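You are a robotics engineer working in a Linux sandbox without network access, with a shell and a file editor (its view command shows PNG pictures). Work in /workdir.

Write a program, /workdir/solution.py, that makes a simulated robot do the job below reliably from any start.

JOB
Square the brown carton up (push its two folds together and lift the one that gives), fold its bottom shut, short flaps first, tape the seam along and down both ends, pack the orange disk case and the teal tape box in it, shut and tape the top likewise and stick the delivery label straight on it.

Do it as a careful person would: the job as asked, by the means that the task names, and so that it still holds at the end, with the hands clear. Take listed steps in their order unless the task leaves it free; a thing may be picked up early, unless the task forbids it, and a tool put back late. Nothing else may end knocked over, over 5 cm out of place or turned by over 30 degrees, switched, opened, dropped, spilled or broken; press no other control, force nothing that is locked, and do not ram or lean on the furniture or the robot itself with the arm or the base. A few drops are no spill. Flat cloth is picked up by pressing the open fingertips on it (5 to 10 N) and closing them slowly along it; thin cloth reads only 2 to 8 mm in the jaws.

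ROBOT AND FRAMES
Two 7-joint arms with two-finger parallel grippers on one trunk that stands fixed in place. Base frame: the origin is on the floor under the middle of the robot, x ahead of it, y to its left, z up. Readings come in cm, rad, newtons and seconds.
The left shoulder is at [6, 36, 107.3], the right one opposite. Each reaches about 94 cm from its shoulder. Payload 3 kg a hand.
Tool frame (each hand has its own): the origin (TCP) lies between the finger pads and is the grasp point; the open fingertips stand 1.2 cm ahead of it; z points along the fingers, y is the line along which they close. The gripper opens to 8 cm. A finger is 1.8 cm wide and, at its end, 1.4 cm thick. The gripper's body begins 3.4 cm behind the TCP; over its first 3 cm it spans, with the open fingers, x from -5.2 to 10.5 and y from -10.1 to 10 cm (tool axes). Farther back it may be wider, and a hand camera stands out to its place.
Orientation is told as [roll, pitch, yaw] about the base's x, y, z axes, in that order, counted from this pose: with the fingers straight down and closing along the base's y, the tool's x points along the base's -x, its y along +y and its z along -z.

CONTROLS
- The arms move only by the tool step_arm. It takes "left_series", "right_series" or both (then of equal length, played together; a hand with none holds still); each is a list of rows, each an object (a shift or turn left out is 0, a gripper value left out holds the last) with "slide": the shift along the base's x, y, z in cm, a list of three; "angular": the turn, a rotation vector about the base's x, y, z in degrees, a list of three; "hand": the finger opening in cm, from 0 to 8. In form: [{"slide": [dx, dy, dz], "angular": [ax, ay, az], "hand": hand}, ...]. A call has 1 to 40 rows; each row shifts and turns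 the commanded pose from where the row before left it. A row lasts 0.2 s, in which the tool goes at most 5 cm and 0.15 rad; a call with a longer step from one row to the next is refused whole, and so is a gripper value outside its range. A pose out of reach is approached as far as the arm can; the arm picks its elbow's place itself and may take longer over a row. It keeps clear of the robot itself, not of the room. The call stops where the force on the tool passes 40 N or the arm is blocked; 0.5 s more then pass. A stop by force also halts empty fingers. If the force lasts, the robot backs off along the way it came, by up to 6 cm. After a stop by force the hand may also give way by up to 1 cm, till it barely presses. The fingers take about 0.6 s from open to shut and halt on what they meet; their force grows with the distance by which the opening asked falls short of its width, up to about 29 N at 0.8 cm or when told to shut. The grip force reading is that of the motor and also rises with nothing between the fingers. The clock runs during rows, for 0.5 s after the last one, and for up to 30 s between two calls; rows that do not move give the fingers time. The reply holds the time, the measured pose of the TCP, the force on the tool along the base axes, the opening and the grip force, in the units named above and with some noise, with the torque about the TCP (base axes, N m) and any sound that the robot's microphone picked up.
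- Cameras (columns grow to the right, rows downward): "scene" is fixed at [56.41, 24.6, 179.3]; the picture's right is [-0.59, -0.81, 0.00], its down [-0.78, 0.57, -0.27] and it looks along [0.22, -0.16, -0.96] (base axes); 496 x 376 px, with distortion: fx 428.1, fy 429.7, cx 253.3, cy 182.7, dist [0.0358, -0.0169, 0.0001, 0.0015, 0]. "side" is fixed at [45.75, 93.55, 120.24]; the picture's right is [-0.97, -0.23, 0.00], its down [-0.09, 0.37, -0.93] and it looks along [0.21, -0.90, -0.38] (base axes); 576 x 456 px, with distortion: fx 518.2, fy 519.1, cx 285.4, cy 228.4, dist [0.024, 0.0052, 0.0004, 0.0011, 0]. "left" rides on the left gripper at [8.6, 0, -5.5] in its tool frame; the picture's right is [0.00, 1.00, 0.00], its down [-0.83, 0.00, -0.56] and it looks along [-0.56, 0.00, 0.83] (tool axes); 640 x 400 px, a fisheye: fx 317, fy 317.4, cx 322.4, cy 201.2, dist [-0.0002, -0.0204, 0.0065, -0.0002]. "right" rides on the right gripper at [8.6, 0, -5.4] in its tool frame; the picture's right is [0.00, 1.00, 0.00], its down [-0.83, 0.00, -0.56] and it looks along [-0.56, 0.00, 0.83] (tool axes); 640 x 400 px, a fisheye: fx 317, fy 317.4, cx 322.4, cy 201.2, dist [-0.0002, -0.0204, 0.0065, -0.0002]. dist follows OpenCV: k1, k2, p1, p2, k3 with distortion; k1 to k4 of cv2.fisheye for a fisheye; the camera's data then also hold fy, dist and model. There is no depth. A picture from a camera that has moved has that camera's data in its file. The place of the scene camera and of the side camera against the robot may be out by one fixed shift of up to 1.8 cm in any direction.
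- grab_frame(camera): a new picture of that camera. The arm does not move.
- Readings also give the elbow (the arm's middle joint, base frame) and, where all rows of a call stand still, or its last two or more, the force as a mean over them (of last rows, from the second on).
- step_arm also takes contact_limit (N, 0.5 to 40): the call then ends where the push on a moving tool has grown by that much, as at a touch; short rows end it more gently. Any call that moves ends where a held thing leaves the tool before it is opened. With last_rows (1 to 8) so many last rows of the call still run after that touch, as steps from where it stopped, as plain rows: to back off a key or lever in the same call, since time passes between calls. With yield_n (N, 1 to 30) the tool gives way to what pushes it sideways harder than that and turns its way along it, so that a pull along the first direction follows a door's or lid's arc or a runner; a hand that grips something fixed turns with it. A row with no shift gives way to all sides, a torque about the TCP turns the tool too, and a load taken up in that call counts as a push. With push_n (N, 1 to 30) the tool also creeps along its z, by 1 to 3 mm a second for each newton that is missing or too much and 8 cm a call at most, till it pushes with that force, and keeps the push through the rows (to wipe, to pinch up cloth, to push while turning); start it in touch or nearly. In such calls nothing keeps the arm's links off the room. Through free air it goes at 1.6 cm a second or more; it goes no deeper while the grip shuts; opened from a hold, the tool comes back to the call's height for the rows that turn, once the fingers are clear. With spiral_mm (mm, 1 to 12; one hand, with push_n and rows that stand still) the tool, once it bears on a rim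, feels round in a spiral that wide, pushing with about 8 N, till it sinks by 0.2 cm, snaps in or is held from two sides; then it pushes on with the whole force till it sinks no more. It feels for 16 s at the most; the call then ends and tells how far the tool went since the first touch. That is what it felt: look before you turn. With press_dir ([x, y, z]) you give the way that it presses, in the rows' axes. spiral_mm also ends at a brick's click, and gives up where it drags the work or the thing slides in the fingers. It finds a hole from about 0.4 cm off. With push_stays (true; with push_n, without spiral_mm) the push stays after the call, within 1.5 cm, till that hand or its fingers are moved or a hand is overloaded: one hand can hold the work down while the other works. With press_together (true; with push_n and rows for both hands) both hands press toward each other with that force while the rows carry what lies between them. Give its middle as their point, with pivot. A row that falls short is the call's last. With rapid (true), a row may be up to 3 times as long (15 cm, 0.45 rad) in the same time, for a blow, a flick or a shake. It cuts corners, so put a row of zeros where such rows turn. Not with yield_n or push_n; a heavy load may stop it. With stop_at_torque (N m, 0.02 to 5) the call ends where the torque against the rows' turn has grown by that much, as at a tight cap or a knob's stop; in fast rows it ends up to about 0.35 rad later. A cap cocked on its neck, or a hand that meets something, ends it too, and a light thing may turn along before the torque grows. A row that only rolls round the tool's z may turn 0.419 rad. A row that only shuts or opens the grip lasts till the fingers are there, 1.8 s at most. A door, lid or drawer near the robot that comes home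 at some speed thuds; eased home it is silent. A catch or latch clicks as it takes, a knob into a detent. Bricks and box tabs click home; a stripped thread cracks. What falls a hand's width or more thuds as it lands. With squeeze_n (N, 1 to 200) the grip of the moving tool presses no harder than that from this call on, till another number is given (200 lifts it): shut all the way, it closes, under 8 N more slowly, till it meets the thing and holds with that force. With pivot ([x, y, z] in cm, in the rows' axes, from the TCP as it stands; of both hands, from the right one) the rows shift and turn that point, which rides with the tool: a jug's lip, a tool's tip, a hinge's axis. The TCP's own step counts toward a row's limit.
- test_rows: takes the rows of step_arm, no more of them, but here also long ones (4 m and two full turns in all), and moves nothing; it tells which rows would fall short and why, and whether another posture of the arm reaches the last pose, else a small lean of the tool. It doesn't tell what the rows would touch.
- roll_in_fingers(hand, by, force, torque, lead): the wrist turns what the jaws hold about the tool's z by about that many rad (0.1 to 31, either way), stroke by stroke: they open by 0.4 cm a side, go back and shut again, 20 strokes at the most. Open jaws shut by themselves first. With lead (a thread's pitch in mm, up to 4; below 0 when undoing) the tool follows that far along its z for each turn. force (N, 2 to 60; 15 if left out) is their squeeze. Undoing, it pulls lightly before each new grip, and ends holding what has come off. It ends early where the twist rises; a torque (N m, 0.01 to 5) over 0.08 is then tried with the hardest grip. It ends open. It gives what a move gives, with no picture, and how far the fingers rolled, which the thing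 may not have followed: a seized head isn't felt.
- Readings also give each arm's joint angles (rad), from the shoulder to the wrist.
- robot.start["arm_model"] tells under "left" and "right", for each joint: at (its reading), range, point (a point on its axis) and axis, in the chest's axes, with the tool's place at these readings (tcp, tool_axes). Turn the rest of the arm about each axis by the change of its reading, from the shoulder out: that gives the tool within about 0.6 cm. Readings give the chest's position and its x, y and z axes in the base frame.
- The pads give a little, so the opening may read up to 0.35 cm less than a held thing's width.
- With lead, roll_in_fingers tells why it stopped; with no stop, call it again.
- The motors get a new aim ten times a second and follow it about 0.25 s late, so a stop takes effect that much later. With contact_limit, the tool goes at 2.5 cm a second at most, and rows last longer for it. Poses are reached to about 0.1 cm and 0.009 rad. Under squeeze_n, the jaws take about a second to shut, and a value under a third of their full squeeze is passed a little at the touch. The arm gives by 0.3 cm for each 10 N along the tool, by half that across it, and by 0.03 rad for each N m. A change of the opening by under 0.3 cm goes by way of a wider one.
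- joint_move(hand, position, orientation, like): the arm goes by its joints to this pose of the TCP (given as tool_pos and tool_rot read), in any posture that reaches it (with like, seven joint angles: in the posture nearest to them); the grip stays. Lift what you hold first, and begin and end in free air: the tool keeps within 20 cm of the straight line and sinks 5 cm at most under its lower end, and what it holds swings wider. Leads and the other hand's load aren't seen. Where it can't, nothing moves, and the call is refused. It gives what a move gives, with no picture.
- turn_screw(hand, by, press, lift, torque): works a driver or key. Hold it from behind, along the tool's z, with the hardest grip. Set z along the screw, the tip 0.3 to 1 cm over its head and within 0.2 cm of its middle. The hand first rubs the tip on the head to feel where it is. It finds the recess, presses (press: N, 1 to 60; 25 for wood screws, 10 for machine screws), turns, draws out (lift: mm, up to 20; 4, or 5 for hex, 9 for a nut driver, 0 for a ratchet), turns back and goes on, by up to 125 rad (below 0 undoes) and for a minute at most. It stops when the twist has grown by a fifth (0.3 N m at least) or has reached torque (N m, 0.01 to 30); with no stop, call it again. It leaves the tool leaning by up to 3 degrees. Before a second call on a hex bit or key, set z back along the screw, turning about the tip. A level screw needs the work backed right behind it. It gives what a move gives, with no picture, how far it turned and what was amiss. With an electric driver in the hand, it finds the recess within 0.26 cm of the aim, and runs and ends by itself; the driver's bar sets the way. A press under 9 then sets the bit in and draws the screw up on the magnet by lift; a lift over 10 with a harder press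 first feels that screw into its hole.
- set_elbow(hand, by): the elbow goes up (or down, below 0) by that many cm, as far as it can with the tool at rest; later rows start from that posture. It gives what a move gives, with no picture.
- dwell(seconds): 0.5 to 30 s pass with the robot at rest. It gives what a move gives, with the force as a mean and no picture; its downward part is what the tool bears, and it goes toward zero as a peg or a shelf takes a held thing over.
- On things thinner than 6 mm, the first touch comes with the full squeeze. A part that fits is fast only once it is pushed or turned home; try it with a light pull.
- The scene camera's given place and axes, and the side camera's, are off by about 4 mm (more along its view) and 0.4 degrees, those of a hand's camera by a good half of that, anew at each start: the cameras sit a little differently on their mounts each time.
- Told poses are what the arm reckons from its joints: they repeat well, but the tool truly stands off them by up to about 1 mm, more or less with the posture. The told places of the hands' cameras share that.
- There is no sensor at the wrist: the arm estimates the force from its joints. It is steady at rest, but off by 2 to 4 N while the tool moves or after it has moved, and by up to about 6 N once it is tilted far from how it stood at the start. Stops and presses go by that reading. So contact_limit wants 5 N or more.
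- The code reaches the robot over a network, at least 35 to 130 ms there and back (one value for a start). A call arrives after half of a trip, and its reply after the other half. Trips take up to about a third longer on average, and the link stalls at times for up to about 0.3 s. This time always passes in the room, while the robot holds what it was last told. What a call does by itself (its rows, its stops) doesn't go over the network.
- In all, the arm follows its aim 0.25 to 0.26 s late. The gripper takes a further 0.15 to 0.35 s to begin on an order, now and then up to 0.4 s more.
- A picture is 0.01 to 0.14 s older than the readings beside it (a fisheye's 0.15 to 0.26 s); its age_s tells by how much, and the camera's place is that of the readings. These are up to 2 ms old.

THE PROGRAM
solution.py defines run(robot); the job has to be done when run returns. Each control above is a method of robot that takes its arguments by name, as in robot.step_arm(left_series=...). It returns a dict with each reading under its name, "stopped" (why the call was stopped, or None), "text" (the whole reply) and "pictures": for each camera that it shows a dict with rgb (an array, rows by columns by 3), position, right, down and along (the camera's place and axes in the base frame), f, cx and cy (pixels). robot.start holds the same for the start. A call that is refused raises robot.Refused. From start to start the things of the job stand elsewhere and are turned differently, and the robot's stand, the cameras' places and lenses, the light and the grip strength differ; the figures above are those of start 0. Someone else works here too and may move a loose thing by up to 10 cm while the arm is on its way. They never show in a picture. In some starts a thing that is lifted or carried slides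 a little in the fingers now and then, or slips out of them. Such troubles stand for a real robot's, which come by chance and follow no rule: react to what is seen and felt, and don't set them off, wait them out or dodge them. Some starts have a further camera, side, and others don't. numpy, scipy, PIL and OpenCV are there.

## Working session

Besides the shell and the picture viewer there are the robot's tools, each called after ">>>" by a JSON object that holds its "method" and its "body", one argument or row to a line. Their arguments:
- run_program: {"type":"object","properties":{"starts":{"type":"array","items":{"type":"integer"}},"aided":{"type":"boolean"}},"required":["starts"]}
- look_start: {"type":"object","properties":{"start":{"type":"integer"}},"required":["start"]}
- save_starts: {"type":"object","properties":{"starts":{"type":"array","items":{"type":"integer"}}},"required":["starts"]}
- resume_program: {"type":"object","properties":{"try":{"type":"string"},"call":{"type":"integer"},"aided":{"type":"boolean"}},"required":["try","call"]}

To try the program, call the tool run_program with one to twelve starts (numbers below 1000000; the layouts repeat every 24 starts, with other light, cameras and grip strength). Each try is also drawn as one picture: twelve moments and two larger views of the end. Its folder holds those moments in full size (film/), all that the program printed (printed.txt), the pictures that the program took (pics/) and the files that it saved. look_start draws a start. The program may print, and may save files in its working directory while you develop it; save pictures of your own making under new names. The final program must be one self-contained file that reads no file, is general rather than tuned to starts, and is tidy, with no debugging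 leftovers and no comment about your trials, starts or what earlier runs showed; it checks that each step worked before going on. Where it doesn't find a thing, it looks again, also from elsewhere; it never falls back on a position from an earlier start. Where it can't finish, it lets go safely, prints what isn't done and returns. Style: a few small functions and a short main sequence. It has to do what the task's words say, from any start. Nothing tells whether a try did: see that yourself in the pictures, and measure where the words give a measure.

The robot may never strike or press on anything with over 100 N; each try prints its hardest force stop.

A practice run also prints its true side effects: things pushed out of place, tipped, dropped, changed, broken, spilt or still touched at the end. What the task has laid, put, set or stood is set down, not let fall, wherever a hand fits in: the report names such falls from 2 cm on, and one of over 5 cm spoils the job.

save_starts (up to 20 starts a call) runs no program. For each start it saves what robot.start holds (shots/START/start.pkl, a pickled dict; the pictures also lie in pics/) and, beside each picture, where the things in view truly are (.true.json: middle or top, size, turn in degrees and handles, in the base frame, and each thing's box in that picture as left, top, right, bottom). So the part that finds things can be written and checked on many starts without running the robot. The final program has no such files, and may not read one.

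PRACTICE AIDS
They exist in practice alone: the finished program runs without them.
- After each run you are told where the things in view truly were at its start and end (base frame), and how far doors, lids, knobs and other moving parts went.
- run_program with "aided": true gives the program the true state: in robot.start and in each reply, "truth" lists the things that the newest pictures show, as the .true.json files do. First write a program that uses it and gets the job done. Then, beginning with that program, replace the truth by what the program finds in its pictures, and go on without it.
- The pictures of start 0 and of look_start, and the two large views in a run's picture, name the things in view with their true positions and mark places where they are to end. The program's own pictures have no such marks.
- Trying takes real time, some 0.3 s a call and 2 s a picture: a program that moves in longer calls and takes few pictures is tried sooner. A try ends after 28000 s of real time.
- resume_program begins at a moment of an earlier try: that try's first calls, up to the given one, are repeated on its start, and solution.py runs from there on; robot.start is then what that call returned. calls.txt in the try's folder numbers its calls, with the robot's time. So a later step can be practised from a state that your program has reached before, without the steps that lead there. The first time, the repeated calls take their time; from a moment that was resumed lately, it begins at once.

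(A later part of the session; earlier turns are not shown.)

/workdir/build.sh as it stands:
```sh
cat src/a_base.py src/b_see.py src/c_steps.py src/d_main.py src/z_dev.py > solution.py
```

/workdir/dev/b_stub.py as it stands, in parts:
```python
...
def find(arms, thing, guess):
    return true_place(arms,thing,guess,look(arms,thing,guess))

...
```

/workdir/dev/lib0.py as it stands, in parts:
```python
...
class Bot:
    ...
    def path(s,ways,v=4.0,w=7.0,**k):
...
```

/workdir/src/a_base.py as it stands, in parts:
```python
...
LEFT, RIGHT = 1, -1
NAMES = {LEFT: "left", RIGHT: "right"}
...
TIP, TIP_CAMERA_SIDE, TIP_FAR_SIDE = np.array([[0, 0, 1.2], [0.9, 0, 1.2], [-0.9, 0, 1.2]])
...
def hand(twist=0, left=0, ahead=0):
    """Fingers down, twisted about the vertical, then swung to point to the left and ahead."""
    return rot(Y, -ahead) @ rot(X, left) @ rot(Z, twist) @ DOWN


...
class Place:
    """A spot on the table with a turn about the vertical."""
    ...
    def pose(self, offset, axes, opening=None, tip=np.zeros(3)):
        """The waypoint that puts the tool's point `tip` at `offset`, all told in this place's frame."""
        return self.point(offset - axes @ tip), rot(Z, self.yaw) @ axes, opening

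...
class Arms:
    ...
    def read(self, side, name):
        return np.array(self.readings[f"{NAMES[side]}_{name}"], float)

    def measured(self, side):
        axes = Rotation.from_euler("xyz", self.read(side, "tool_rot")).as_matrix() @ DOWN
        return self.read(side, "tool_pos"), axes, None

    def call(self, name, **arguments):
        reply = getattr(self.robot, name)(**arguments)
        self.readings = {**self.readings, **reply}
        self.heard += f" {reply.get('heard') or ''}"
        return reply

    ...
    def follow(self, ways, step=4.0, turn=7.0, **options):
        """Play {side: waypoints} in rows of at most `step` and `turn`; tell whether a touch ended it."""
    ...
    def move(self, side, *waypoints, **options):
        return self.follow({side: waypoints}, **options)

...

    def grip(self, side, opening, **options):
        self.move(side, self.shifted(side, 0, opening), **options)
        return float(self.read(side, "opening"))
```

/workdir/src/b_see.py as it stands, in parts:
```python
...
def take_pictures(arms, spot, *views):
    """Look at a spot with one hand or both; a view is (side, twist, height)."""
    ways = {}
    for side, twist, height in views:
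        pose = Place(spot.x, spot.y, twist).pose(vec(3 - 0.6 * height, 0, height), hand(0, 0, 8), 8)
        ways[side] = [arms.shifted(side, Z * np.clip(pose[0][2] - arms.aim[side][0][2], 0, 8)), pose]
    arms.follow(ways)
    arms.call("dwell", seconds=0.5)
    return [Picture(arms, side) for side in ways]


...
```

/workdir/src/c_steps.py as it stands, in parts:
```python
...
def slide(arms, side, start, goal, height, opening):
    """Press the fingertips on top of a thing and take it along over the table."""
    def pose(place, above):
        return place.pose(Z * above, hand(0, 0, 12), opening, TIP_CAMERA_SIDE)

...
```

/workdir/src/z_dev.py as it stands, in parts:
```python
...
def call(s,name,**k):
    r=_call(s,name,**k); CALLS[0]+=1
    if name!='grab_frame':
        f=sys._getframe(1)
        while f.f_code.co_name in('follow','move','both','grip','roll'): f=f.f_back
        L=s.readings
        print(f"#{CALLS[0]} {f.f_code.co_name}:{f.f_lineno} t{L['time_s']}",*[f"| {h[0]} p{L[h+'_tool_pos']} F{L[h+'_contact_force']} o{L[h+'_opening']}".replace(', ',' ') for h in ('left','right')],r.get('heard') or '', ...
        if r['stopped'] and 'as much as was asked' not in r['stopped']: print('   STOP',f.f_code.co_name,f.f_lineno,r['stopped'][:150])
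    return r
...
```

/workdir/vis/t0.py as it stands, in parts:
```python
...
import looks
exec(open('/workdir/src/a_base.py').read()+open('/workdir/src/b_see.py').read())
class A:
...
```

>>> {"method": "run_program", "body": {
  "starts": [14,1],
  "aided": true
}}

```text
start 14: the program ran to its end; ended at 42 s after 20 calls; force stops 1, the hardest at 40 N; side effects: none; picture: runs/028_start14/film.png
truly, at the start (base frame, cm): brown carton middle [70.3, -3.3, 75.2], turned -100.0 degrees; orange disk case middle [57.4, 18.0, 76.7], turned -9.0 degrees; brown carton inside top [66.2, -2.5, 82.8], turned -100.0 degrees; teal tape box middle [70.2, 26.7, 76.2], turned 119.0 degrees; delivery label middle [89.5, 17.5, 82.5], turned -90.0 degrees; brown carton back bottom flap middle [59.2, -16.5, 76.1], turned to 0.0 degrees (shut 90.0, open 0.0); brown carton right bottom flap middle [59.0, -19.5, 75.4], turned to -0.0 degrees (shut 90.0, open 0.0); brown carton back wall middle [67.7, -18.0, 76.1], turned to 178.0 degrees (shut 90.0, open 0.0); brown carton right wall middle [67.1, -21.0, 75.4], turned to 2.0 degrees (shut 90.0, open 0.0); brown carton front bottom flap middle [61.8, -1.8, 75.2], turned to 0.0 degrees (shut 90.0, open 0.0); brown carton left bottom flap middle [62.7, 1.1, 75.8], turned to 0.0 degrees (shut 90.0, open 0.0); label feeder middle [92.1, 17.5, 78.7], turned -90.0 degrees; brown carton left wall middle [70.9, -0.3, 75.8], turned to 2.0 degrees (shut 90.0, open 0.0); brown carton back top flap middle [76.2, -19.6, 76.1], turned to 0.0 degrees (shut 90.0, open 0.0); brown carton right top flap middle [75.2, -22.5, 75.4], turned to -0.0 degrees (shut 90.0, open 0.0); brown carton left top flap middle [79.0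, -1.8, 75.8], turned to 0.0 degrees (shut 90.0, open 0.0)
truly, at the end (base frame, cm): brown carton middle [70.3, -3.3, 75.2], turned -100.0 degrees; orange disk case middle [57.8, 19.7, 76.7], turned -9.0 degrees; brown carton inside top [66.2, -2.5, 82.8], turned -100.0 degrees; teal tape box middle [59.3, 42.3, 76.2], turned 119.0 degrees; delivery label middle [89.5, 17.5, 82.5], turned -90.0 degrees; brown carton left bottom flap middle [62.7, 1.1, 75.8], turned to 0.0 degrees (shut 90.0, open 0.0); brown carton front bottom flap middle [61.8, -1.8, 75.2], turned to 0.0 degrees (shut 90.0, open 0.0); brown carton left wall middle [70.9, -0.3, 75.8], turned to 2.0 degrees (shut 90.0, open 0.0); brown carton left top flap middle [79.0, -1.8, 75.8], turned to 0.0 degrees (shut 90.0, open 0.0); brown carton front top flap middle [78.8, -4.8, 75.2], turned to 0.0 degrees (shut 90.0, open 0.0); label feeder middle [92.1, 17.5, 78.7], turned -90.0 degrees; brown carton right bottom flap middle [59.0, -19.5, 75.4], turned to -0.0 degrees (shut 90.0, open 0.0); brown carton back bottom flap middle [59.2, -16.5, 76.1], turned to 0.0 degrees (shut 90.0, open 0.0); brown carton right wall middle [67.1, -21.0, 75.4], turned to 2.0 degrees (shut 90.0, open 0.0); brown carton back wall middle [67.7, -18.0, 76.1], turned to 178.0 degrees (shut 90.0, open 0.0); red tape gun middle [75.4, -38.6, 77.9], turned 2.0 degrees
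truly, parts that move: brown carton back bottom flap turns from 90 (shut) to 0 (open) degrees: 0 at the start, 0 to 0 on the way, 0 at the end; brown carton right bottom flap turns from 90 (shut) to 0 (open) degrees: -0 at the start, -0 to -0 on the way, -0 at the end; brown carton back wall turns from 90 (shut) to 0 (open) degrees: 178 at the start, 178 to 178 on the way, 178 at the end; brown carton right wall turns from 90 (shut) to 0 (open) degrees: 2 at the start, 2 to 2 on the way, 2 at the end; brown carton front bottom flap turns from 90 (shut) to 0 (open) degrees: 0 at the start, 0 to 0 on the way, 0 at the end; brown carton left bottom flap turns from 90 (shut) to 0 (open) degrees: 0 at the start, 0 to 0 on the way, 0 at the end; brown carton left wall turns from 90 (shut) to 0 (open) degrees: 2 at the start, 2 to 2 on the way, 2 at the end; brown carton back top flap turns from 90 (shut) to 0 (open) degrees: 0 at the start, 0 to 0 on the way, 0 at the end
1 #5 FLAT 69.3 -10.9 -11 s0.32 e 0.30 -0.29 -0.3 z 0.87 th 2.0 
2 #5 GUN 70.9 -40.7 2 s0.53  no truth
3 #5 LABEL 89.9 17.3 1 s0.52 e 0.42 -0.21 0.6 z 7.5
4 #5 CASE 57.6 18.0 -9 s0.44 e 0.17 -0.03 -0.2 z 1.7
5 #5 TAPE_BOX 70.4 26.6 -61 s0.57 e 0.17 -0.10 -0.1 z 1.2
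6 #8 TAPE_BOX 70.2 26.5 -62 s0.72 e 0.00 -0.16 -0.7 z 1.2
7 #16 CASE 57.6 17.9 -9 s0.58 e 0.17 -0.08 -0.2 z 1.7
   STOP slide 363 stopped in row 8 (left hand): the force on the tool passed its limit at 40 N (the readings are from after the stop); the commanded pose is now the mea
FAILED stopped in row 8 (left hand): the force on the tool passed its limit at 40 N (the readings are from after the stop); the commanded pose is now the measured one ['job:656', 'clear_items:588', 'slide:363', 'move:149', 'follow:145'] [-0.051, 0.487, 0.234, 2.297, -0.703, 0.215, 0.826] [0.19, -0.267, -0.058, 2.314, -0.016, 1.091, 0.141]

start 1: the program ran to its end; ended at 78 s after 38 calls; force stops 1, the hardest at 40 N; side effects: none; picture: runs/028_start1/film.png
truly, at the start (base frame, cm): brown carton middle [70.5, 6.5, 75.2], turned -90.0 degrees; orange disk case middle [57.6, 32.0, 76.7], turned -157.0 degrees; brown carton inside top [66.3, 6.5, 82.8], turned -90.0 degrees; teal tape box middle [69.7, 31.3, 76.2], turned 49.0 degrees; delivery label middle [89.5, 27.5, 82.5], turned -90.0 degrees; brown carton back bottom flap middle [61.9, -8.5, 76.1], turned to 0.0 degrees (shut 90.0, open 0.0); brown carton right bottom flap middle [62.3, -11.5, 75.4], turned to -0.0 degrees (shut 90.0, open 0.0); brown carton back wall middle [70.5, -8.5, 76.1], turned to 178.0 degrees (shut 90.0, open 0.0); red tape gun middle [75.4, -28.6, 77.9], turned 2.0 degrees; brown carton back top flap middle [79.1, -8.5, 76.1], turned to 0.0 degrees (shut 90.0, open 0.0); brown carton front bottom flap middle [61.9, 6.5, 75.2], turned to 0.0 degrees (shut 90.0, open 0.0); brown carton left bottom flap middle [62.3, 9.5, 75.8], turned to 0.0 degrees (shut 90.0, open 0.0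); brown carton left wall middle [70.5, 9.5, 75.8], turned to 2.0 degrees (shut 90.0, open 0.0); brown carton front top flap middle [79.1, 6.5, 75.2], turned to 0.0 degrees (shut 90.0, open 0.0); brown carton left top flap middle [78.7, 9.5, 75.8], turned to 0.0 degrees (shut 90.0, open 0.0)
truly, at the end (base frame, cm): brown carton middle [65.8, 11.6, 75.2], turned -91.0 degrees; orange disk case middle [58.8, 52.2, 76.7], turned -157.0 degrees; brown carton inside top [61.6, 11.7, 82.8], turned -91.0 degrees; teal tape box middle [59.4, 39.4, 76.2], turned 49.0 degrees; delivery label middle [89.5, 27.5, 82.5], turned -90.0 degrees; brown carton right wall middle [65.7, -6.4, 75.4], turned to 2.0 degrees (shut 90.0, open 0.0); brown carton left wall middle [65.9, 14.6, 75.8], turned to 2.0 degrees (shut 90.0, open 0.0); brown carton back wall middle [65.7, -3.4, 76.1], turned to 178.0 degrees (shut 90.0, open 0.0); brown carton right bottom flap middle [57.4, -6.3, 75.4], turned to -0.0 degrees (shut 90.0, open 0.0); brown carton right top flap middle [73.9, -6.4, 75.4], turned to -0.0 degrees (shut 90.0, open 0.0); brown carton left bottom flap middle [57.6, 14.7, 75.8], turned to 0.0 degrees (shut 90.0, open 0.0); brown carton left top flap middle [74.1, 14.6, 75.8], turned to 0.0 degrees (shut 90.0, open 0.0); brown carton back bottom flap middle [57.1, -3.3, 76.1], turned to 0.0 degrees (shut 90.0, open 0.0); brown carton back top flap middle [74.3, -3.4, 76.1], turned to 0.0 degrees (shut 90.0, open 0.0); brown carton front bottom flap middle [57.2, 11.7, 75.2], turned to 0.1 degrees (shut 90.0, open 0.0); brown carton front top flap middle [74.5, 11.5, 75.2], turned to 0.0 degrees (shut 90.0, open 0.0)
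truly, parts that move: brown carton back bottom flap turns from 90 (shut) to 0 (open) degrees: 0 at the start, 0 to 0 on the way, 0 at the end; brown carton right bottom flap turns from 90 (shut) to 0 (open) degrees: -0 at the start, -0 to -0 on the way, -0 at the end; brown carton back wall turns from 90 (shut) to 0 (open) degrees: 178 at the start, 178 to 178 on the way, 178 at the end; brown carton back top flap turns from 90 (shut) to 0 (open) degrees: 0 at the start, 0 to 0 on the way, 0 at the end; brown carton front bottom flap turns from 90 (shut) to 0 (open) degrees: 0 at the start, 0 to 0.1 on the way, 0.1 at the end; brown carton left bottom flap turns from 90 (shut) to 0 (open) degrees: 0 at the start, 0 to 0 on the way, 0 at the end; brown carton left wall turns from 90 (shut) to 0 (open) degrees: 2 at the start, 2 to 2 on the way, 2 at the end; brown carton front top flap turns from 90 (shut) to 0 (open) degrees: 0 at the start, 0 to 0 on the way, 0 at the end
1 #5 FLAT 70.7 -1.1 -1 s0.32 e 0.16 -0.11 -0.7 z 0.66 th nan 
2 #5 GUN 70.7 -30.7 2 s0.59  no truth
3 #5 LABEL 89.9 27.2 -1 s0.59 e 0.36 -0.33 -0.6 z 7.5
4 #5 CASE 57.8 32.0 23 s0.48 e 0.20 -0.03 -0.4 z 1.7
5 #5 TAPE_BOX 69.7 31.1 49 s0.60 e 0.04 -0.24 0.2 z 1.2
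6 #8 CASE 57.8 31.9 23 s0.58 e 0.20 -0.09 -0.4 z 1.7
7 #16 TAPE_BOX 69.7 31.0 48 s0.71 e -0.01 -0.30 -0.6 z 1.2
8 #26 FLAT 70.5 -1.2 0 s0.29 e -0.01 -0.22 0.1 z 0.64 th 2.0 
9 #36 FLAT 65.7 4.3 -0 s0.26 e -0.02 0.15 0.2 z 0.64 th 2.0 
   STOP square_up 416 stopped in row 7 (right hand): the force on the tool passed its limit at 40 N (the readings are from after the stop); the commanded pose is now the me
FAILED stopped in row 7 (right hand): the force on the tool passed its limit at 40 N (the readings are from after the stop); the commanded pose is now the measured one ['job:658', 'stand_up:603', 'square_up:416', 'both:153', 'follow:145'] [-0.264, 0.74, 0.414, 1.969, -0.197, 0.476, -1.346] [0.312, 0.709, 0.007, 1.911, 0.51, 0.492, -1.688]
```

```bash
cd /workdir; cut -c1-210 runs/028_start14/moves.txt | tail -12; echo; cut -c1-210 runs/028_start1/moves.txt | tail -12; sed -n 363p solution.py; sed -n 416p solution.py
```

```text
#7 take_pictures:319 t20.6 | l p[60.13 26.61 96.97] F[-1.1 -2.2 -0.5] o8.01 | r p[45.96 -31.01 112.99] F[0.3 0.6 -0.3] o8.01  
#9 make_room:349 t21.9 | l p[60.1 26.61 97.03] F[-0.9 -0.1 0.5] o8.01 | r p[51.96 -30.05 109.03] F[-0.5 0.5 -0.5] o8.01  
#10 slide:358 t24.2 | l p[70.85 26.47 79.89] F[-0.9 -0.5 0.1] o1.99 | r p[51.99 -30.01 108.98] F[-0.5 0.6 -1.8] o8.01  
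#11 slide:359 t26.2 | l p[70.89 26.48 78.81] F[-1.1 -0.6 0.9] o1.99 | r p[51.98 -30.01 108.98] F[-1.4 0.3 -2.3] o8.01  stopped in row 6 (left hand): the force on the tool changed by as much as was asked; the co
#12 slide:363 t30.2 | l p[59.79 42.33 78.77] F[-1.2 -1.8 8.5] o1.99 | r p[51.98 -30.03 108.98] F[-1.2 -0.2 -1.2] o8.01  
#13 slide:364 t31.9 | l p[59.53 42.4 95.93] F[-0.9 -0.5 0.0] o1.99 | r p[52.01 -30.0 108.97] F[-0.4 -0.6 -0.6] o8.01  
#14 take_pictures:318 t34.1 | l p[47.24 18.03 96.62] F[-1.1 0.0 0.5] o8.01 | r p[51.99 -29.99 108.97] F[-0.1 0.2 -0.4] o8.01  
#15 take_pictures:319 t35.3 | l p[47.27 18.04 96.61] F[-0.6 -0.8 0.6] o8.01 | r p[51.98 -30.01 108.98] F[-0.4 -0.1 -0.4] o8.01  
#17 make_room:349 t36.5 | l p[47.27 18.04 96.62] F[-0.6 -0.8 0.7] o8.01 | r p[51.98 -30.01 108.98] F[-0.1 0.1 -0.3] o8.01  
#18 slide:358 t38.5 | l p[58.12 17.99 80.52] F[-0.5 0.0 0.6] o2.03 | r p[51.96 -30.01 108.99] F[-1.5 -1.1 0.0] o8.01  
#19 slide:359 t40.1 | l p[58.14 18.01 79.78] F[-0.9 -0.6 2.1] o2.03 | r p[51.98 -30.02 108.98] F[-1.5 -0.5 0.8] o8.01  stopped in row 5 (left hand): the force on the tool changed by as much as was asked; the co
#20 slide:363 t42.2 | l p[58.72 21.82 79.8] F[-0.7 -0.3 1.9] o2.03 | r p[51.99 -30.01 108.97] F[-1.2 0.5 0.2] o8.01  stopped in row 8 (left hand): the force on the tool passed its limit at 40 N (the readings ar

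#21 slide:364 t49.7 | l p[59.49 39.46 95.72] F[3.0 -0.5 -1.0] o2.05 | r p[52.01 -29.91 109.01] F[-0.3 -1.3 -0.5] o8.0  
#22 take_pictures:318 t52.5 | l p[60.3 13.02 108.41] F[0.8 -0.6 -0.2] o7.97 | r p[60.38 -15.11 108.98] F[-0.6 0.7 -1.7] o8.0  
#23 take_pictures:319 t53.7 | l p[60.3 13.06 108.42] F[0.8 -0.5 -0.8] o7.97 | r p[60.37 -15.14 109.01] F[-0.6 0.7 -0.8] o8.0  
#27 make_room:349 t57.1 | l p[51.84 36.41 108.41] F[1.3 -0.7 -0.6] o7.97 | r p[60.37 -15.15 109.0] F[-0.5 -0.5 -0.6] o8.0  
#28 slide:358 t60.1 | l p[51.85 36.34 108.4] F[0.9 -1.0 -0.1] o7.97 | r p[71.08 -1.18 78.63] F[-0.5 0.9 -1.2] o8.0  
#29 slide:359 t62.1 | l p[51.83 36.35 108.4] F[-0.1 -0.8 -0.6] o7.97 | r p[71.14 -1.17 77.68] F[0.1 -0.7 -1.3] o8.0  stopped in row 6 (right hand): the force on the tool changed by as much as was asked; the com
#30 slide:363 t64.5 | l p[51.82 36.33 108.41] F[-0.5 -0.3 -0.1] o7.97 | r p[66.05 4.24 77.59] F[2.2 -3.9 10.3] o8.0  
#31 slide:364 t66.2 | l p[51.85 36.35 108.39] F[0.8 -0.3 -0.4] o7.97 | r p[65.38 4.46 95.71] F[-0.9 -0.5 -0.2] o8.0  
#32 take_pictures:318 t69.5 | l p[54.61 18.43 108.33] F[0.3 -0.6 0.5] o7.97 | r p[54.54 -9.58 108.39] F[-0.4 -0.5 -0.4] o8.0  
#33 take_pictures:319 t70.7 | l p[54.62 18.44 108.33] F[0.6 -0.9 -0.1] o7.97 | r p[54.56 -9.57 108.39] F[-0.5 -0.7 -0.6] o8.0  
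#37 square_up:415 t75.5 | l p[65.73 25.43 76.84] F[0.7 -1.0 -0.8] o4.98 | r p[65.33 -16.73 77.32] F[0.2 1.2 -0.4] o5.0  
#38 square_up:416 t77.4 | l p[65.85 24.56 76.36] F[0.5 -0.1 -0.4] o4.97 | r p[65.23 -15.31 76.4] F[0.3 0.6 0.2] o4.99  stopped in row 7 (right hand): the force on the tool passed its limit at 40 N (the readings
    arms.move(side, *[pose(start, height)] * 3, pose(halfway, height), pose(goal, height), step=1.5, turn=3, push_n=6)
    arms.both(pose, (2, 1.5), (2, -0.65), step=0.4)
```

View /workdir/runs/028_start14/film.png

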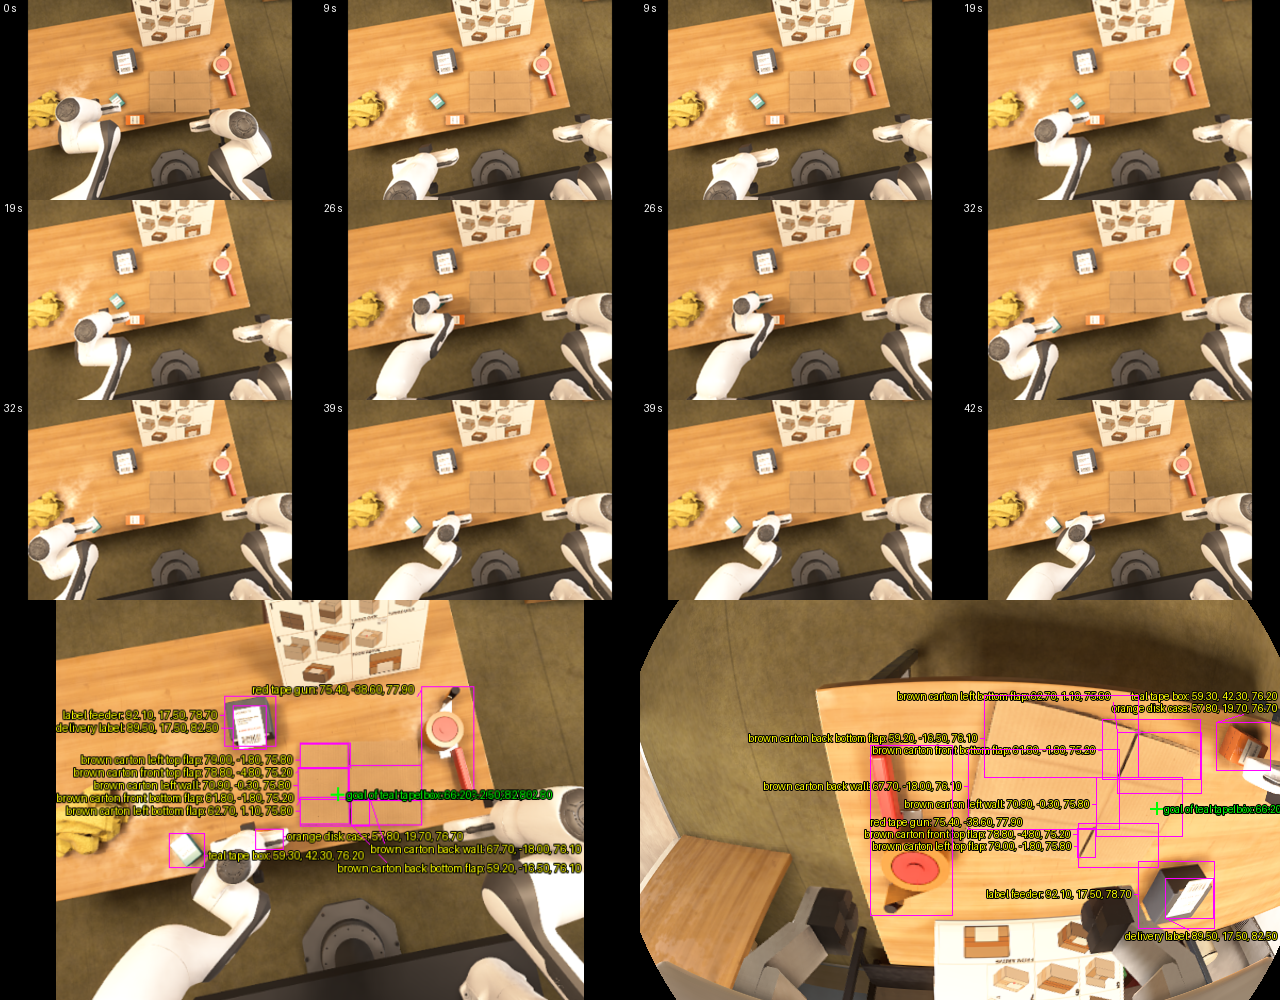

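```bash
cd /workdir; python3 - <<'E'
import re
def sub(f,a,b):
    s=open(f).read(); assert a in s,(f,a); open(f,'w').write(s.replace(a,b))
sub('src/a_base.py','''    def grip(self''','''    def settle(self, *sides):
        """Let hands that touch nothing come to rest, and reckon on from where they are."""
        self.call("dwell", seconds=0.5)
        self.aim.update({side: self.measured(side) for side in sides})

    def grip(self''')
sub('src/b_see.py','''    arms.follow(ways)
    arms.call("dwell", seconds=0.5)''','''    arms.follow(ways)
    arms.settle(*ways)''')
sub('src/b_see.py','''    arms.call("dwell", seconds=0.5)''','''    arms.settle(*NAMES)''')
sub('src/c_steps.py','''        return place.pose(Z * above, hand(0, 0, 12), opening, TIP_CAMERA_SIDE)''','''        return place.pose(Z * above, hand(0, 0, np.interp(place.x, [62, 74], [0, 12])), opening, TIP_CAMERA_SIDE)''')
sub('src/c_steps.py','''step=1.5, turn=3, push_n=6)
    arms.move(side, pose(goal, 20))''','''step=1.2, turn=3, push_n=6)
    arms.move(side, pose(goal, 20))
    arms.settle(side)''')
sub('src/z_dev.py','''o{L[h+'_opening']}"''','''o{L[h+'_opening']} j{L[h+'_joint angles'][5]:.1f}"''')
sub('src/z_dev.py',"'grip','roll')","'grip','roll','settle')")
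E
sh build.sh
```

```text
(no output)
```

>>> {"method": "run_program", "body": {
  "starts": [14,1],
  "aided": true
}}

```text
start 14: the program ran to its end; ended at 42 s after 20 calls; force stops 0; side effects: none; picture: runs/029_start14/film.png
truly, at the start (base frame, cm): brown carton middle [70.3, -3.3, 75.2], turned -100.0 degrees; orange disk case middle [57.4, 18.0, 76.7], turned -9.0 degrees; brown carton inside top [66.2, -2.5, 82.8], turned -100.0 degrees; teal tape box middle [70.2, 26.7, 76.2], turned 119.0 degrees; delivery label middle [89.5, 17.5, 82.5], turned -90.0 degrees; brown carton back bottom flap middle [59.2, -16.5, 76.1], turned to 0.0 degrees (shut 90.0, open 0.0); brown carton right bottom flap middle [59.0, -19.5, 75.4], turned to -0.0 degrees (shut 90.0, open 0.0); brown carton back wall middle [67.7, -18.0, 76.1], turned to 178.0 degrees (shut 90.0, open 0.0); brown carton right wall middle [67.1, -21.0, 75.4], turned to 2.0 degrees (shut 90.0, open 0.0); brown carton front bottom flap middle [61.8, -1.8, 75.2], turned to 0.0 degrees (shut 90.0, open 0.0); brown carton left bottom flap middle [62.7, 1.1, 75.8], turned to 0.0 degrees (shut 90.0, open 0.0); label feeder middle [92.1, 17.5, 78.7], turned -90.0 degrees; brown carton left wall middle [70.9, -0.3, 75.8], turned to 2.0 degrees (shut 90.0, open 0.0); brown carton back top flap middle [76.2, -19.6, 76.1], turned to 0.0 degrees (shut 90.0, open 0.0); brown carton right top flap middle [75.2, -22.5, 75.4], turned to -0.0 degrees (shut 90.0, open 0.0); brown carton left top flap middle [79.0, -1.8, 75.8], turned to 0.0 degrees (shut 90.0, open 0.0)
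truly, at the end (base frame, cm): brown carton middle [70.3, -3.3, 75.2], turned -100.0 degrees; orange disk case middle [63.9, 15.4, 76.7], turned -6.0 degrees; brown carton inside top [66.2, -2.5, 82.8], turned -100.0 degrees; teal tape box middle [60.9, 40.1, 76.2], turned 120.0 degrees; delivery label middle [89.5, 17.5, 82.5], turned -90.0 degrees; brown carton left bottom flap middle [62.7, 1.1, 75.8], turned to 0.0 degrees (shut 90.0, open 0.0); brown carton front bottom flap middle [61.8, -1.8, 75.2], turned to 0.0 degrees (shut 90.0, open 0.0); brown carton left wall middle [70.9, -0.3, 75.8], turned to 2.0 degrees (shut 90.0, open 0.0); brown carton left top flap middle [79.0, -1.8, 75.8], turned to 0.0 degrees (shut 90.0, open 0.0); brown carton front top flap middle [78.8, -4.8, 75.2], turned to 0.0 degrees (shut 90.0, open 0.0); label feeder middle [92.1, 17.5, 78.7], turned -90.0 degrees; brown carton back bottom flap middle [59.2, -16.5, 76.1], turned to 0.0 degrees (shut 90.0, open 0.0); brown carton right bottom flap middle [59.0, -19.5, 75.4], turned to -0.0 degrees (shut 90.0, open 0.0); brown carton back wall middle [67.7, -18.0, 76.1], turned to 178.0 degrees (shut 90.0, open 0.0); brown carton right wall middle [67.1, -21.0, 75.4], turned to 2.0 degrees (shut 90.0, open 0.0); red tape gun middle [75.4, -38.6, 77.9], turned 2.0 degrees
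truly, parts that move: brown carton back bottom flap turns from 90 (shut) to 0 (open) degrees: 0 at the start, 0 to 0 on the way, 0 at the end; brown carton right bottom flap turns from 90 (shut) to 0 (open) degrees: -0 at the start, -0 to -0 on the way, -0 at the end; brown carton back wall turns from 90 (shut) to 0 (open) degrees: 178 at the start, 178 to 178 on the way, 178 at the end; brown carton right wall turns from 90 (shut) to 0 (open) degrees: 2 at the start, 2 to 2 on the way, 2 at the end; brown carton front bottom flap turns from 90 (shut) to 0 (open) degrees: 0 at the start, 0 to 0 on the way, 0 at the end; brown carton left bottom flap turns from 90 (shut) to 0 (open) degrees: 0 at the start, 0 to 0 on the way, 0 at the end; brown carton left wall turns from 90 (shut) to 0 (open) degrees: 2 at the start, 2 to 2 on the way, 2 at the end; brown carton back top flap turns from 90 (shut) to 0 (open) degrees: 0 at the start, 0 to 0 on the way, 0 at the end
1 #5 FLAT 69.3 -10.9 -11 s0.32 e 0.30 -0.29 -0.3 z 0.87 th 2.0 
2 #5 GUN 70.9 -40.7 2 s0.53  no truth
3 #5 LABEL 89.9 17.3 1 s0.52 e 0.42 -0.21 0.6 z 7.5
4 #5 CASE 57.6 18.0 -9 s0.44 e 0.17 -0.03 -0.2 z 1.7
5 #5 TAPE_BOX 70.4 26.6 -61 s0.57 e 0.17 -0.10 -0.1 z 1.2
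6 #8 TAPE_BOX 70.2 26.5 -62 s0.72 e 0.00 -0.16 -1.4 z 1.2
7 #17 CASE 57.6 17.9 -9 s0.57 e 0.17 -0.09 0.4 z 1.7
FAILED the fingertips met nothing ['job:662', 'clear_items:594', 'slide:365'] [0.091, 0.525, 0.222, 2.176, -0.26, 0.463, 0.511] [0.19, -0.269, -0.056, 2.318, -0.019, 1.086, 0.145]

start 1: the program ran to its end; ended at 29 s after 12 calls; force stops 1, the hardest at 40 N; side effects: none; picture: runs/029_start1/film.png
truly, at the start (base frame, cm): brown carton middle [70.5, 6.5, 75.2], turned -90.0 degrees; orange disk case middle [57.6, 32.0, 76.7], turned -157.0 degrees; brown carton inside top [66.3, 6.5, 82.8], turned -90.0 degrees; teal tape box middle [69.7, 31.3, 76.2], turned 49.0 degrees; delivery label middle [89.5, 27.5, 82.5], turned -90.0 degrees; brown carton back bottom flap middle [61.9, -8.5, 76.1], turned to 0.0 degrees (shut 90.0, open 0.0); brown carton right bottom flap middle [62.3, -11.5, 75.4], turned to -0.0 degrees (shut 90.0, open 0.0); brown carton back wall middle [70.5, -8.5, 76.1], turned to 178.0 degrees (shut 90.0, open 0.0); red tape gun middle [75.4, -28.6, 77.9], turned 2.0 degrees; brown carton back top flap middle [79.1, -8.5, 76.1], turned to 0.0 degrees (shut 90.0, open 0.0); brown carton front bottom flap middle [61.9, 6.5, 75.2], turned to 0.0 degrees (shut 90.0, open 0.0); brown carton left bottom flap middle [62.3, 9.5, 75.8], turned to 0.0 degrees (shut 90.0, open 0.0); brown carton left wall middle [70.5, 9.5, 75.8], turned to 2.0 degrees (shut 90.0, open 0.0); brown carton front top flap middle [79.1, 6.5, 75.2], turned to 0.0 degrees (shut 90.0, open 0.0); brown carton left top flap middle [78.7, 9.5, 75.8], turned to 0.0 degrees (shut 90.0, open 0.0)
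truly, at the end (base frame, cm): brown carton middle [70.5, 6.5, 75.2], turned -90.0 degrees; orange disk case middle [57.7, 32.2, 76.7], turned -157.0 degrees; brown carton inside top [66.3, 6.5, 82.8], turned -90.0 degrees; teal tape box middle [69.7, 31.3, 76.2], turned 49.0 degrees; delivery label middle [89.5, 27.5, 82.5], turned -90.0 degrees; brown carton left bottom flap middle [62.3, 9.5, 75.8], turned to 0.0 degrees (shut 90.0, open 0.0); brown carton left wall middle [70.5, 9.5, 75.8], turned to 2.0 degrees (shut 90.0, open 0.0); brown carton front bottom flap middle [61.9, 6.5, 75.2], turned to 0.0 degrees (shut 90.0, open 0.0); brown carton left top flap middle [78.7, 9.5, 75.8], turned to 0.0 degrees (shut 90.0, open 0.0); brown carton front top flap middle [79.1, 6.5, 75.2], turned to 0.0 degrees (shut 90.0, open 0.0); label feeder middle [92.1, 27.5, 78.7], turned -90.0 degrees; brown carton right bottom flap middle [62.3, -11.5, 75.4], turned to -0.0 degrees (shut 90.0, open 0.0); red tape gun middle [75.4, -28.6, 77.9], turned 2.0 degrees; brown carton back bottom flap middle [61.9, -8.5, 76.1], turned to 0.0 degrees (shut 90.0, open 0.0); brown carton back wall middle [70.5, -8.5, 76.1], turned to 178.0 degrees (shut 90.0, open 0.0)
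truly, parts that move: brown carton back bottom flap turns from 90 (shut) to 0 (open) degrees: 0 at the start, 0 to 0 on the way, 0 at the end; brown carton right bottom flap turns from 90 (shut) to 0 (open) degrees: -0 at the start, -0 to -0 on the way, -0 at the end; brown carton back wall turns from 90 (shut) to 0 (open) degrees: 178 at the start, 178 to 178 on the way, 178 at the end; brown carton back top flap turns from 90 (shut) to 0 (open) degrees: 0 at the start, 0 to 0 on the way, 0 at the end; brown carton front bottom flap turns from 90 (shut) to 0 (open) degrees: 0 at the start, 0 to 0 on the way, 0 at the end; brown carton left bottom flap turns from 90 (shut) to 0 (open) degrees: 0 at the start, 0 to 0 on the way, 0 at the end; brown carton left wall turns from 90 (shut) to 0 (open) degrees: 2 at the start, 2 to 2 on the way, 2 at the end; brown carton front top flap turns from 90 (shut) to 0 (open) degrees: 0 at the start, 0 to 0 on the way, 0 at the end
1 #5 FLAT 70.7 -1.1 -0 s0.32 e 0.16 -0.11 -0.5 z 0.66 th nan 
2 #5 GUN 70.7 -30.7 2 s0.59  no truth
3 #5 LABEL 90.0 27.1 -0 s0.58 e 0.47 -0.39 -0.4 z 7.5
4 #5 CASE 57.8 32.0 23 s0.47 e 0.20 -0.03 -0.4 z 1.7
5 #5 TAPE_BOX 69.8 31.0 48 s0.60 e 0.10 -0.30 -0.6 z 1.2
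6 #8 CASE 57.8 31.9 23 s0.58 e 0.20 -0.09 -0.4 z 1.7
   STOP slide 368 stopped in row 6 (left hand): the force on the tool passed its limit at 40 N (the readings are from after the stop); the commanded pose is now the mea
FAILED stopped in row 6 (left hand): the force on the tool passed its limit at 40 N (the readings are from after the stop); the commanded pose is now the measured one ['job:662', 'clear_items:594', 'slide:368', 'move:149', 'follow:145'] [0.021, 0.45, 0.037, 2.274, -0.042, 0.422, 0.096] [0.178, -0.265, -0.047, 2.314, -0.01, 1.093, 0.133]
```

```bash
cd /workdir; cut -c1-125 runs/029_start14/moves.txt | tail -12; echo; cut -c1-125 runs/029_start1/moves.txt | tail -4; cut -c1-125 runs/028_start1/moves.txt | sed -n 5,16p; tail -3 runs/029_start1/calls.txt | cut -c1-900
```

```text
#7 take_pictures:324 t20.0 | l p[60.08 26.59 96.96] F[-1.7 -0.6 -0.1] o8.01 j0.6 | r p[45.99 -31.01 113.0] F[0.3 0.6 -0.1] o8
#9 make_room:354 t21.4 | l p[60.03 26.61 97.01] F[-2.1 -0.6 0.3] o8.01 j0.6 | r p[52.04 -30.0 109.03] F[-1.0 0.7 0.6] o8.01 j
#10 slide:363 t23.5 | l p[70.95 26.55 80.03] F[-0.7 -0.8 1.3] o1.99 j0.4 | r p[52.02 -29.99 109.02] F[0.2 1.4 -1.0] o8.01 j1.
#11 slide:364 t25.5 | l p[70.96 26.49 78.76] F[-0.9 -1.1 0.9] o1.99 j0.4 | r p[52.04 -29.99 109.0] F[-1.0 0.5 -1.7] o8.01 j1.
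#12 slide:368 t30.3 | l p[59.96 42.4 78.63] F[-0.7 -2.9 6.4] o2.03 j0.4 | r p[52.04 -30.0 108.99] F[-0.8 -0.2 -0.8] o8.01 j1.
#13 slide:369 t32.0 | l p[59.82 42.39 95.9] F[-1.0 -0.6 -1.0] o1.99 j0.8 | r p[52.07 -29.97 108.99] F[0.8 -0.4 -0.3] o8.01 j1
#14 slide:370 t33.1 | l p[59.85 42.38 95.92] F[-1.2 -0.5 -0.7] o1.99 j0.8 | r p[52.04 -29.99 109.0] F[0.8 0.1 -0.4] o8.01 j1.
#15 take_pictures:323 t35.4 | l p[47.35 17.99 97.06] F[-0.1 -0.7 1.3] o8.01 j0.6 | r p[52.04 -29.97 109.0] F[-0.1 0.1 -0.7] o
#16 take_pictures:324 t36.5 | l p[47.36 17.98 97.06] F[-0.2 -0.9 1.4] o8.01 j0.6 | r p[52.05 -29.98 109.0] F[0.4 -0.2 -0.5] o
#18 make_room:354 t37.7 | l p[47.36 17.98 97.05] F[-0.2 -0.9 1.5] o8.01 j0.6 | r p[52.05 -29.98 109.0] F[0.2 -0.3 -0.6] o8.01
#19 slide:363 t39.7 | l p[58.54 17.85 80.83] F[-0.8 -0.7 1.0] o2.03 j0.5 | r p[52.02 -29.98 109.02] F[-0.1 -0.3 -0.1] o8.01 j
#20 slide:364 t41.6 | l p[58.46 17.83 79.11] F[-0.4 -0.8 1.4] o2.03 j0.5 | r p[52.04 -29.99 109.0] F[-0.2 0.4 0.7] o8.01 j1.1

#9 make_room:354 t22.8 | l p[47.59 31.99 97.04] F[1.0 -1.5 -0.4] o8.0 j0.6 | r p[51.95 -30.08 109.08] F[-0.3 -1.0 0.5] o8.0 j
#10 slide:363 t24.8 | l p[58.7 31.87 80.84] F[-0.6 0.0 -0.2] o1.97 j0.4 | r p[51.99 -30.1 108.98] F[-1.1 -0.5 0.0] o8.0 j1.1 
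#11 slide:364 t26.8 | l p[58.65 31.88 79.62] F[-0.4 -0.8 1.0] o1.97 j0.4 | r p[52.0 -30.1 108.98] F[-0.9 -0.1 0.0] o8.0 j1.1 
#12 slide:368 t28.5 | l p[58.83 32.77 79.6] F[0.0 -0.7 0.3] o1.97 j0.4 | r p[52.01 -30.08 108.97] F[-0.6 -0.8 0.1] o8.0 j1.1 
#9 make_room:349 t24.9 | l p[47.58 31.92 97.02] F[0.0 -0.4 -0.1] o8.0 | r p[52.01 -29.99 109.08] F[0.0 -0.4 0.1] o8.0  
#10 slide:358 t26.9 | l p[58.44 31.8 81.06] F[1.2 -0.6 1.5] o1.97 | r p[51.97 -29.95 109.11] F[-0.8 0.4 0.4] o8.0  
#11 slide:359 t28.9 | l p[58.49 31.84 79.76] F[1.0 -0.3 0.9] o1.97 | r p[51.99 -29.95 109.1] F[-0.2 -0.3 -0.1] o8.0  stopped 
#12 slide:363 t32.9 | l p[59.73 52.35 79.76] F[2.0 -2.7 7.6] o1.94 | r p[51.98 -29.97 109.09] F[0.7 -0.5 0.0] o8.0  
#13 slide:364 t34.6 | l p[59.59 52.34 96.11] F[1.8 -1.3 -0.5] o1.97 | r p[52.0 -29.94 109.1] F[-0.7 0.2 -0.9] o8.0  
#14 take_pictures:318 t37.4 | l p[59.48 31.19 96.66] F[1.5 -1.4 0.9] o8.0 | r p[51.98 -29.95 109.11] F[-0.5 0.4 -0.2] o8.0  
#15 take_pictures:319 t38.5 | l p[59.49 31.18 96.68] F[2.2 -1.2 0.0] o8.0 | r p[51.98 -29.95 109.1] F[-0.5 0.2 -0.4] o8.0  
#17 make_room:349 t40.5 | l p[59.48 31.18 96.68] F[2.7 -1.1 -0.2] o8.0 | r p[51.98 -29.93 109.01] F[-0.5 -0.3 0.2] o8.0  
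#18 slide:358 t43.3 | l p[70.29 31.02 79.67] F[1.9 0.6 -0.6] o2.05 | r p[51.98 -29.92 109.02] F[0.2 -0.3 0.1] o8.0  
#19 slide:359 t44.9 | l p[70.17 31.04 78.76] F[2.1 -0.9 1.3] o2.05 | r p[51.98 -29.93 109.02] F[-0.3 -0.7 0.7] o8.0  stopped 
#20 slide:363 t48.1 | l p[59.99 39.21 78.74] F[1.6 -1.4 12.2] o2.04 | r p[51.97 -29.95 109.02] F[-0.2 -0.8 -0.3] o8.0  
#21 slide:364 t49.7 | l p[59.49 39.46 95.72] F[3.0 -0.5 -1.0] o2.05 | r p[52.01 -29.91 109.01] F[-0.3 -1.3 -0.5] o8.0  
10 24.8 s step_arm
11 26.8 s step_arm
12 28.5 s step_arm
```

```bash
cd /workdir; cat > tmp/ed.py <<'E'
def sub(f,a,b):
    f='/workdir/src/'+{'a':'a_base','b':'b_see','c':'c_steps','d':'d_main','z':'z_dev'}.get(f,f)+'.py'
    s=open(f).read(); assert s.count(a)==1,(f,a,s.count(a)); open(f,'w').write(s.replace(a,b))
E
python3 - <<'E'
import sys; sys.path.insert(0,'tmp')
from ed import sub
sub('c','''    height -= pose(start, height)[0][2] - arms.aim[side][0][2]
''','''    height -= pose(start, height)[0][2] - arms.aim[side][0][2] + 0.3
''')
sub('c','''*[pose(start, height)] * 3, pose(halfway, height), pose(goal, height), step=1.2, turn=3, push_n=6)
    arms.move(side, pose(goal, 20))
    arms.settle(side)''','''*[pose(start, height)] * 2, pose(halfway, height), *[pose(goal, height)] * 3, step=1.2, turn=3)
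    arms.move(side, pose(goal, 20))''')
sub('a',''' or "push_n" in options''','')
sub('d','''        start = find(arms, thing, items[thing])
        items[thing] = Place(x, y + shift)
        slide(arms, LEFT, Place(start.x, start.y), items[thing], thing.height, 2)''','''        for _ in range(3):
            start = find(arms, thing, items[thing])
            try:
                slide(arms, LEFT, Place(start.x, start.y), Place(x, y + shift), thing.height, 2)
                break
            except Failed as failure:
                print(failure)
        items[thing] = Place(x, y + shift)''')
E
sh build.sh
```

```text
(no output)
```

>>> {"method": "run_program", "body": {
  "starts": [14],
  "aided": true
}}

```text
start 14: the program ran to its end; ended at 156 s after 80 calls; force stops 0; side effects: none; picture: runs/030_start14/film.png
truly, at the start (base frame, cm): brown carton middle [70.3, -3.3, 75.2], turned -100.0 degrees; orange disk case middle [57.4, 18.0, 76.7], turned -9.0 degrees; brown carton inside top [66.2, -2.5, 82.8], turned -100.0 degrees; teal tape box middle [70.2, 26.7, 76.2], turned 119.0 degrees; delivery label middle [89.5, 17.5, 82.5], turned -90.0 degrees; brown carton back bottom flap middle [59.2, -16.5, 76.1], turned to 0.0 degrees (shut 90.0, open 0.0); brown carton right bottom flap middle [59.0, -19.5, 75.4], turned to -0.0 degrees (shut 90.0, open 0.0); brown carton back wall middle [67.7, -18.0, 76.1], turned to 178.0 degrees (shut 90.0, open 0.0); brown carton right wall middle [67.1, -21.0, 75.4], turned to 2.0 degrees (shut 90.0, open 0.0); brown carton front bottom flap middle [61.8, -1.8, 75.2], turned to 0.0 degrees (shut 90.0, open 0.0); brown carton left bottom flap middle [62.7, 1.1, 75.8], turned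 to 0.0 degrees (shut 90.0, open 0.0); label feeder middle [92.1, 17.5, 78.7], turned -90.0 degrees; brown carton left wall middle [70.9, -0.3, 75.8], turned to 2.0 degrees (shut 90.0, open 0.0); brown carton back top flap middle [76.2, -19.6, 76.1], turned to 0.0 degrees (shut 90.0, open 0.0); brown carton right top flap middle [75.2, -22.5, 75.4], turned to -0.0 degrees (shut 90.0, open 0.0); brown carton left top flap middle [79.0, -1.8, 75.8], turned to 0.0 degrees (shut 90.0, open 0.0)
truly, at the end (base frame, cm): brown carton middle [65.7, 4.1, 75.2], turned -93.0 degrees; orange disk case middle [58.8, 29.5, 76.7], turned -9.0 degrees; brown carton inside top [61.5, 4.3, 82.8], turned -93.0 degrees; teal tape box middle [60.5, 40.4, 76.2], turned 120.0 degrees; delivery label middle [89.5, 17.5, 82.5], turned -90.0 degrees; brown carton back bottom flap middle [56.6, -5.8, 86.4], turned to 0.0 degrees (shut 90.0, open 0.0); brown carton back wall middle [65.2, -6.2, 86.4], turned to 133.7 degrees (shut 90.0, open 0.0); brown carton left bottom flap middle [57.7, 9.9, 80.9], turned to 0.0 degrees (shut 90.0, open 0.0); brown carton right bottom flap middle [56.7, -11.3, 80.7], turned to -0.0 degrees (shut 90.0, open 0.0); brown carton back top flap middle [73.8, -6.7, 86.4], turned to 0.0 degrees (shut 90.0, open 0.0); brown carton left wall middle [66.0, 9.5, 80.9], turned to 46.3 degrees (shut 90.0, open 0.0); brown carton right wall middle [64.9, -11.7, 80.7], turned to 46.3 degrees (shut 90.0, open 0.0); brown carton front bottom flap middle [57.1, 4.5, 75.2], turned to 0.1 degrees (shut 90.0, open 0.0); brown carton left top flap middle [74.2, 9.1, 80.9], turned to 0.0 degrees (shut 90.0, open 0.0); brown carton right top flap middle [73.2, -12.1, 80.7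], turned to -0.0 degrees (shut 90.0, open 0.0); brown carton front top flap middle [74.3, 3.7, 75.2], turned to 0.1 degrees (shut 90.0, open 0.0)
truly, parts that move: brown carton back bottom flap turns from 90 (shut) to 0 (open) degrees: 0 at the start, 0 to 0 on the way, 0 at the end; brown carton right bottom flap turns from 90 (shut) to 0 (open) degrees: -0 at the start, -0 to -0 on the way, -0 at the end; brown carton back wall turns from 90 (shut) to 0 (open) degrees: 178 at the start, 66 to 178 on the way, 133.7 at the end; brown carton right wall turns from 90 (shut) to 0 (open) degrees: 2 at the start, 2 to 114 on the way, 46.3 at the end; brown carton front bottom flap turns from 90 (shut) to 0 (open) degrees: 0 at the start, 0 to 0.1 on the way, 0.1 at the end; brown carton left bottom flap turns from 90 (shut) to 0 (open) degrees: 0 at the start, 0 to 0 on the way, 0 at the end; brown carton left wall turns from 90 (shut) to 0 (open) degrees: 2 at the start, 2 to 114 on the way, 46.3 at the end; brown carton back top flap turns from 90 (shut) to 0 (open) degrees: 0 at the start, 0 to 0 on the way, 0 at the end
1 #5 FLAT 69.3 -10.9 -11 s0.32 e 0.30 -0.29 -0.3 z 0.87 th 2.0 
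2 #5 GUN 70.9 -40.7 2 s0.53  no truth
3 #5 LABEL 89.9 17.3 1 s0.52 e 0.42 -0.21 0.6 z 7.5
4 #5 CASE 57.6 18.0 -9 s0.44 e 0.17 -0.03 -0.2 z 1.7
5 #5 TAPE_BOX 70.4 26.6 -61 s0.57 e 0.17 -0.10 -0.1 z 1.2
6 #8 TAPE_BOX 70.2 26.6 -62 s0.72 e 0.00 -0.10 -1.4 z 1.2
7 #16 CASE 57.6 17.9 -9 s0.58 e 0.23 -0.14 0.4 z 1.7
8 #26 FLAT 69.1 -10.6 -10 s0.29 e 0.06 0.06 0.1 z 0.62 th 2.0 
9 #36 FLAT 65.5 -6.1 -5 s0.31 e 0.05 0.04 -0.3 z 0.62 th 2.0 
10 #46 FLAT 65.2 -5.7 -3 s0.31 e 0.01 0.04 -0.0 z 0.62 th 2.0 
11 #56 FLAT 65.3 -5.6 -2 s0.30 e 0.03 0.08 -0.1 z 0.62 th 2.0 
12 #67 TUBE 65.2 -6.4 -2 s0.22 e -0.14 -3.45 -0.2 z 6.25 th 51.4 
13 #77 TALL 62.4 -8.7 -94 s0.13 e -3.08 -7.60 -1.0 z 5.80 th 46.3 
FAILED the fingers missed the flap ['job:668', 'stand_up:616', 'turn_box:398'] [-0.211, -0.286, 0.3, 2.321, 0.094, 1.093, 0.035] [0.796, 0.333, -0.213, 1.88, 0.082, 0.932, -0.974]
```

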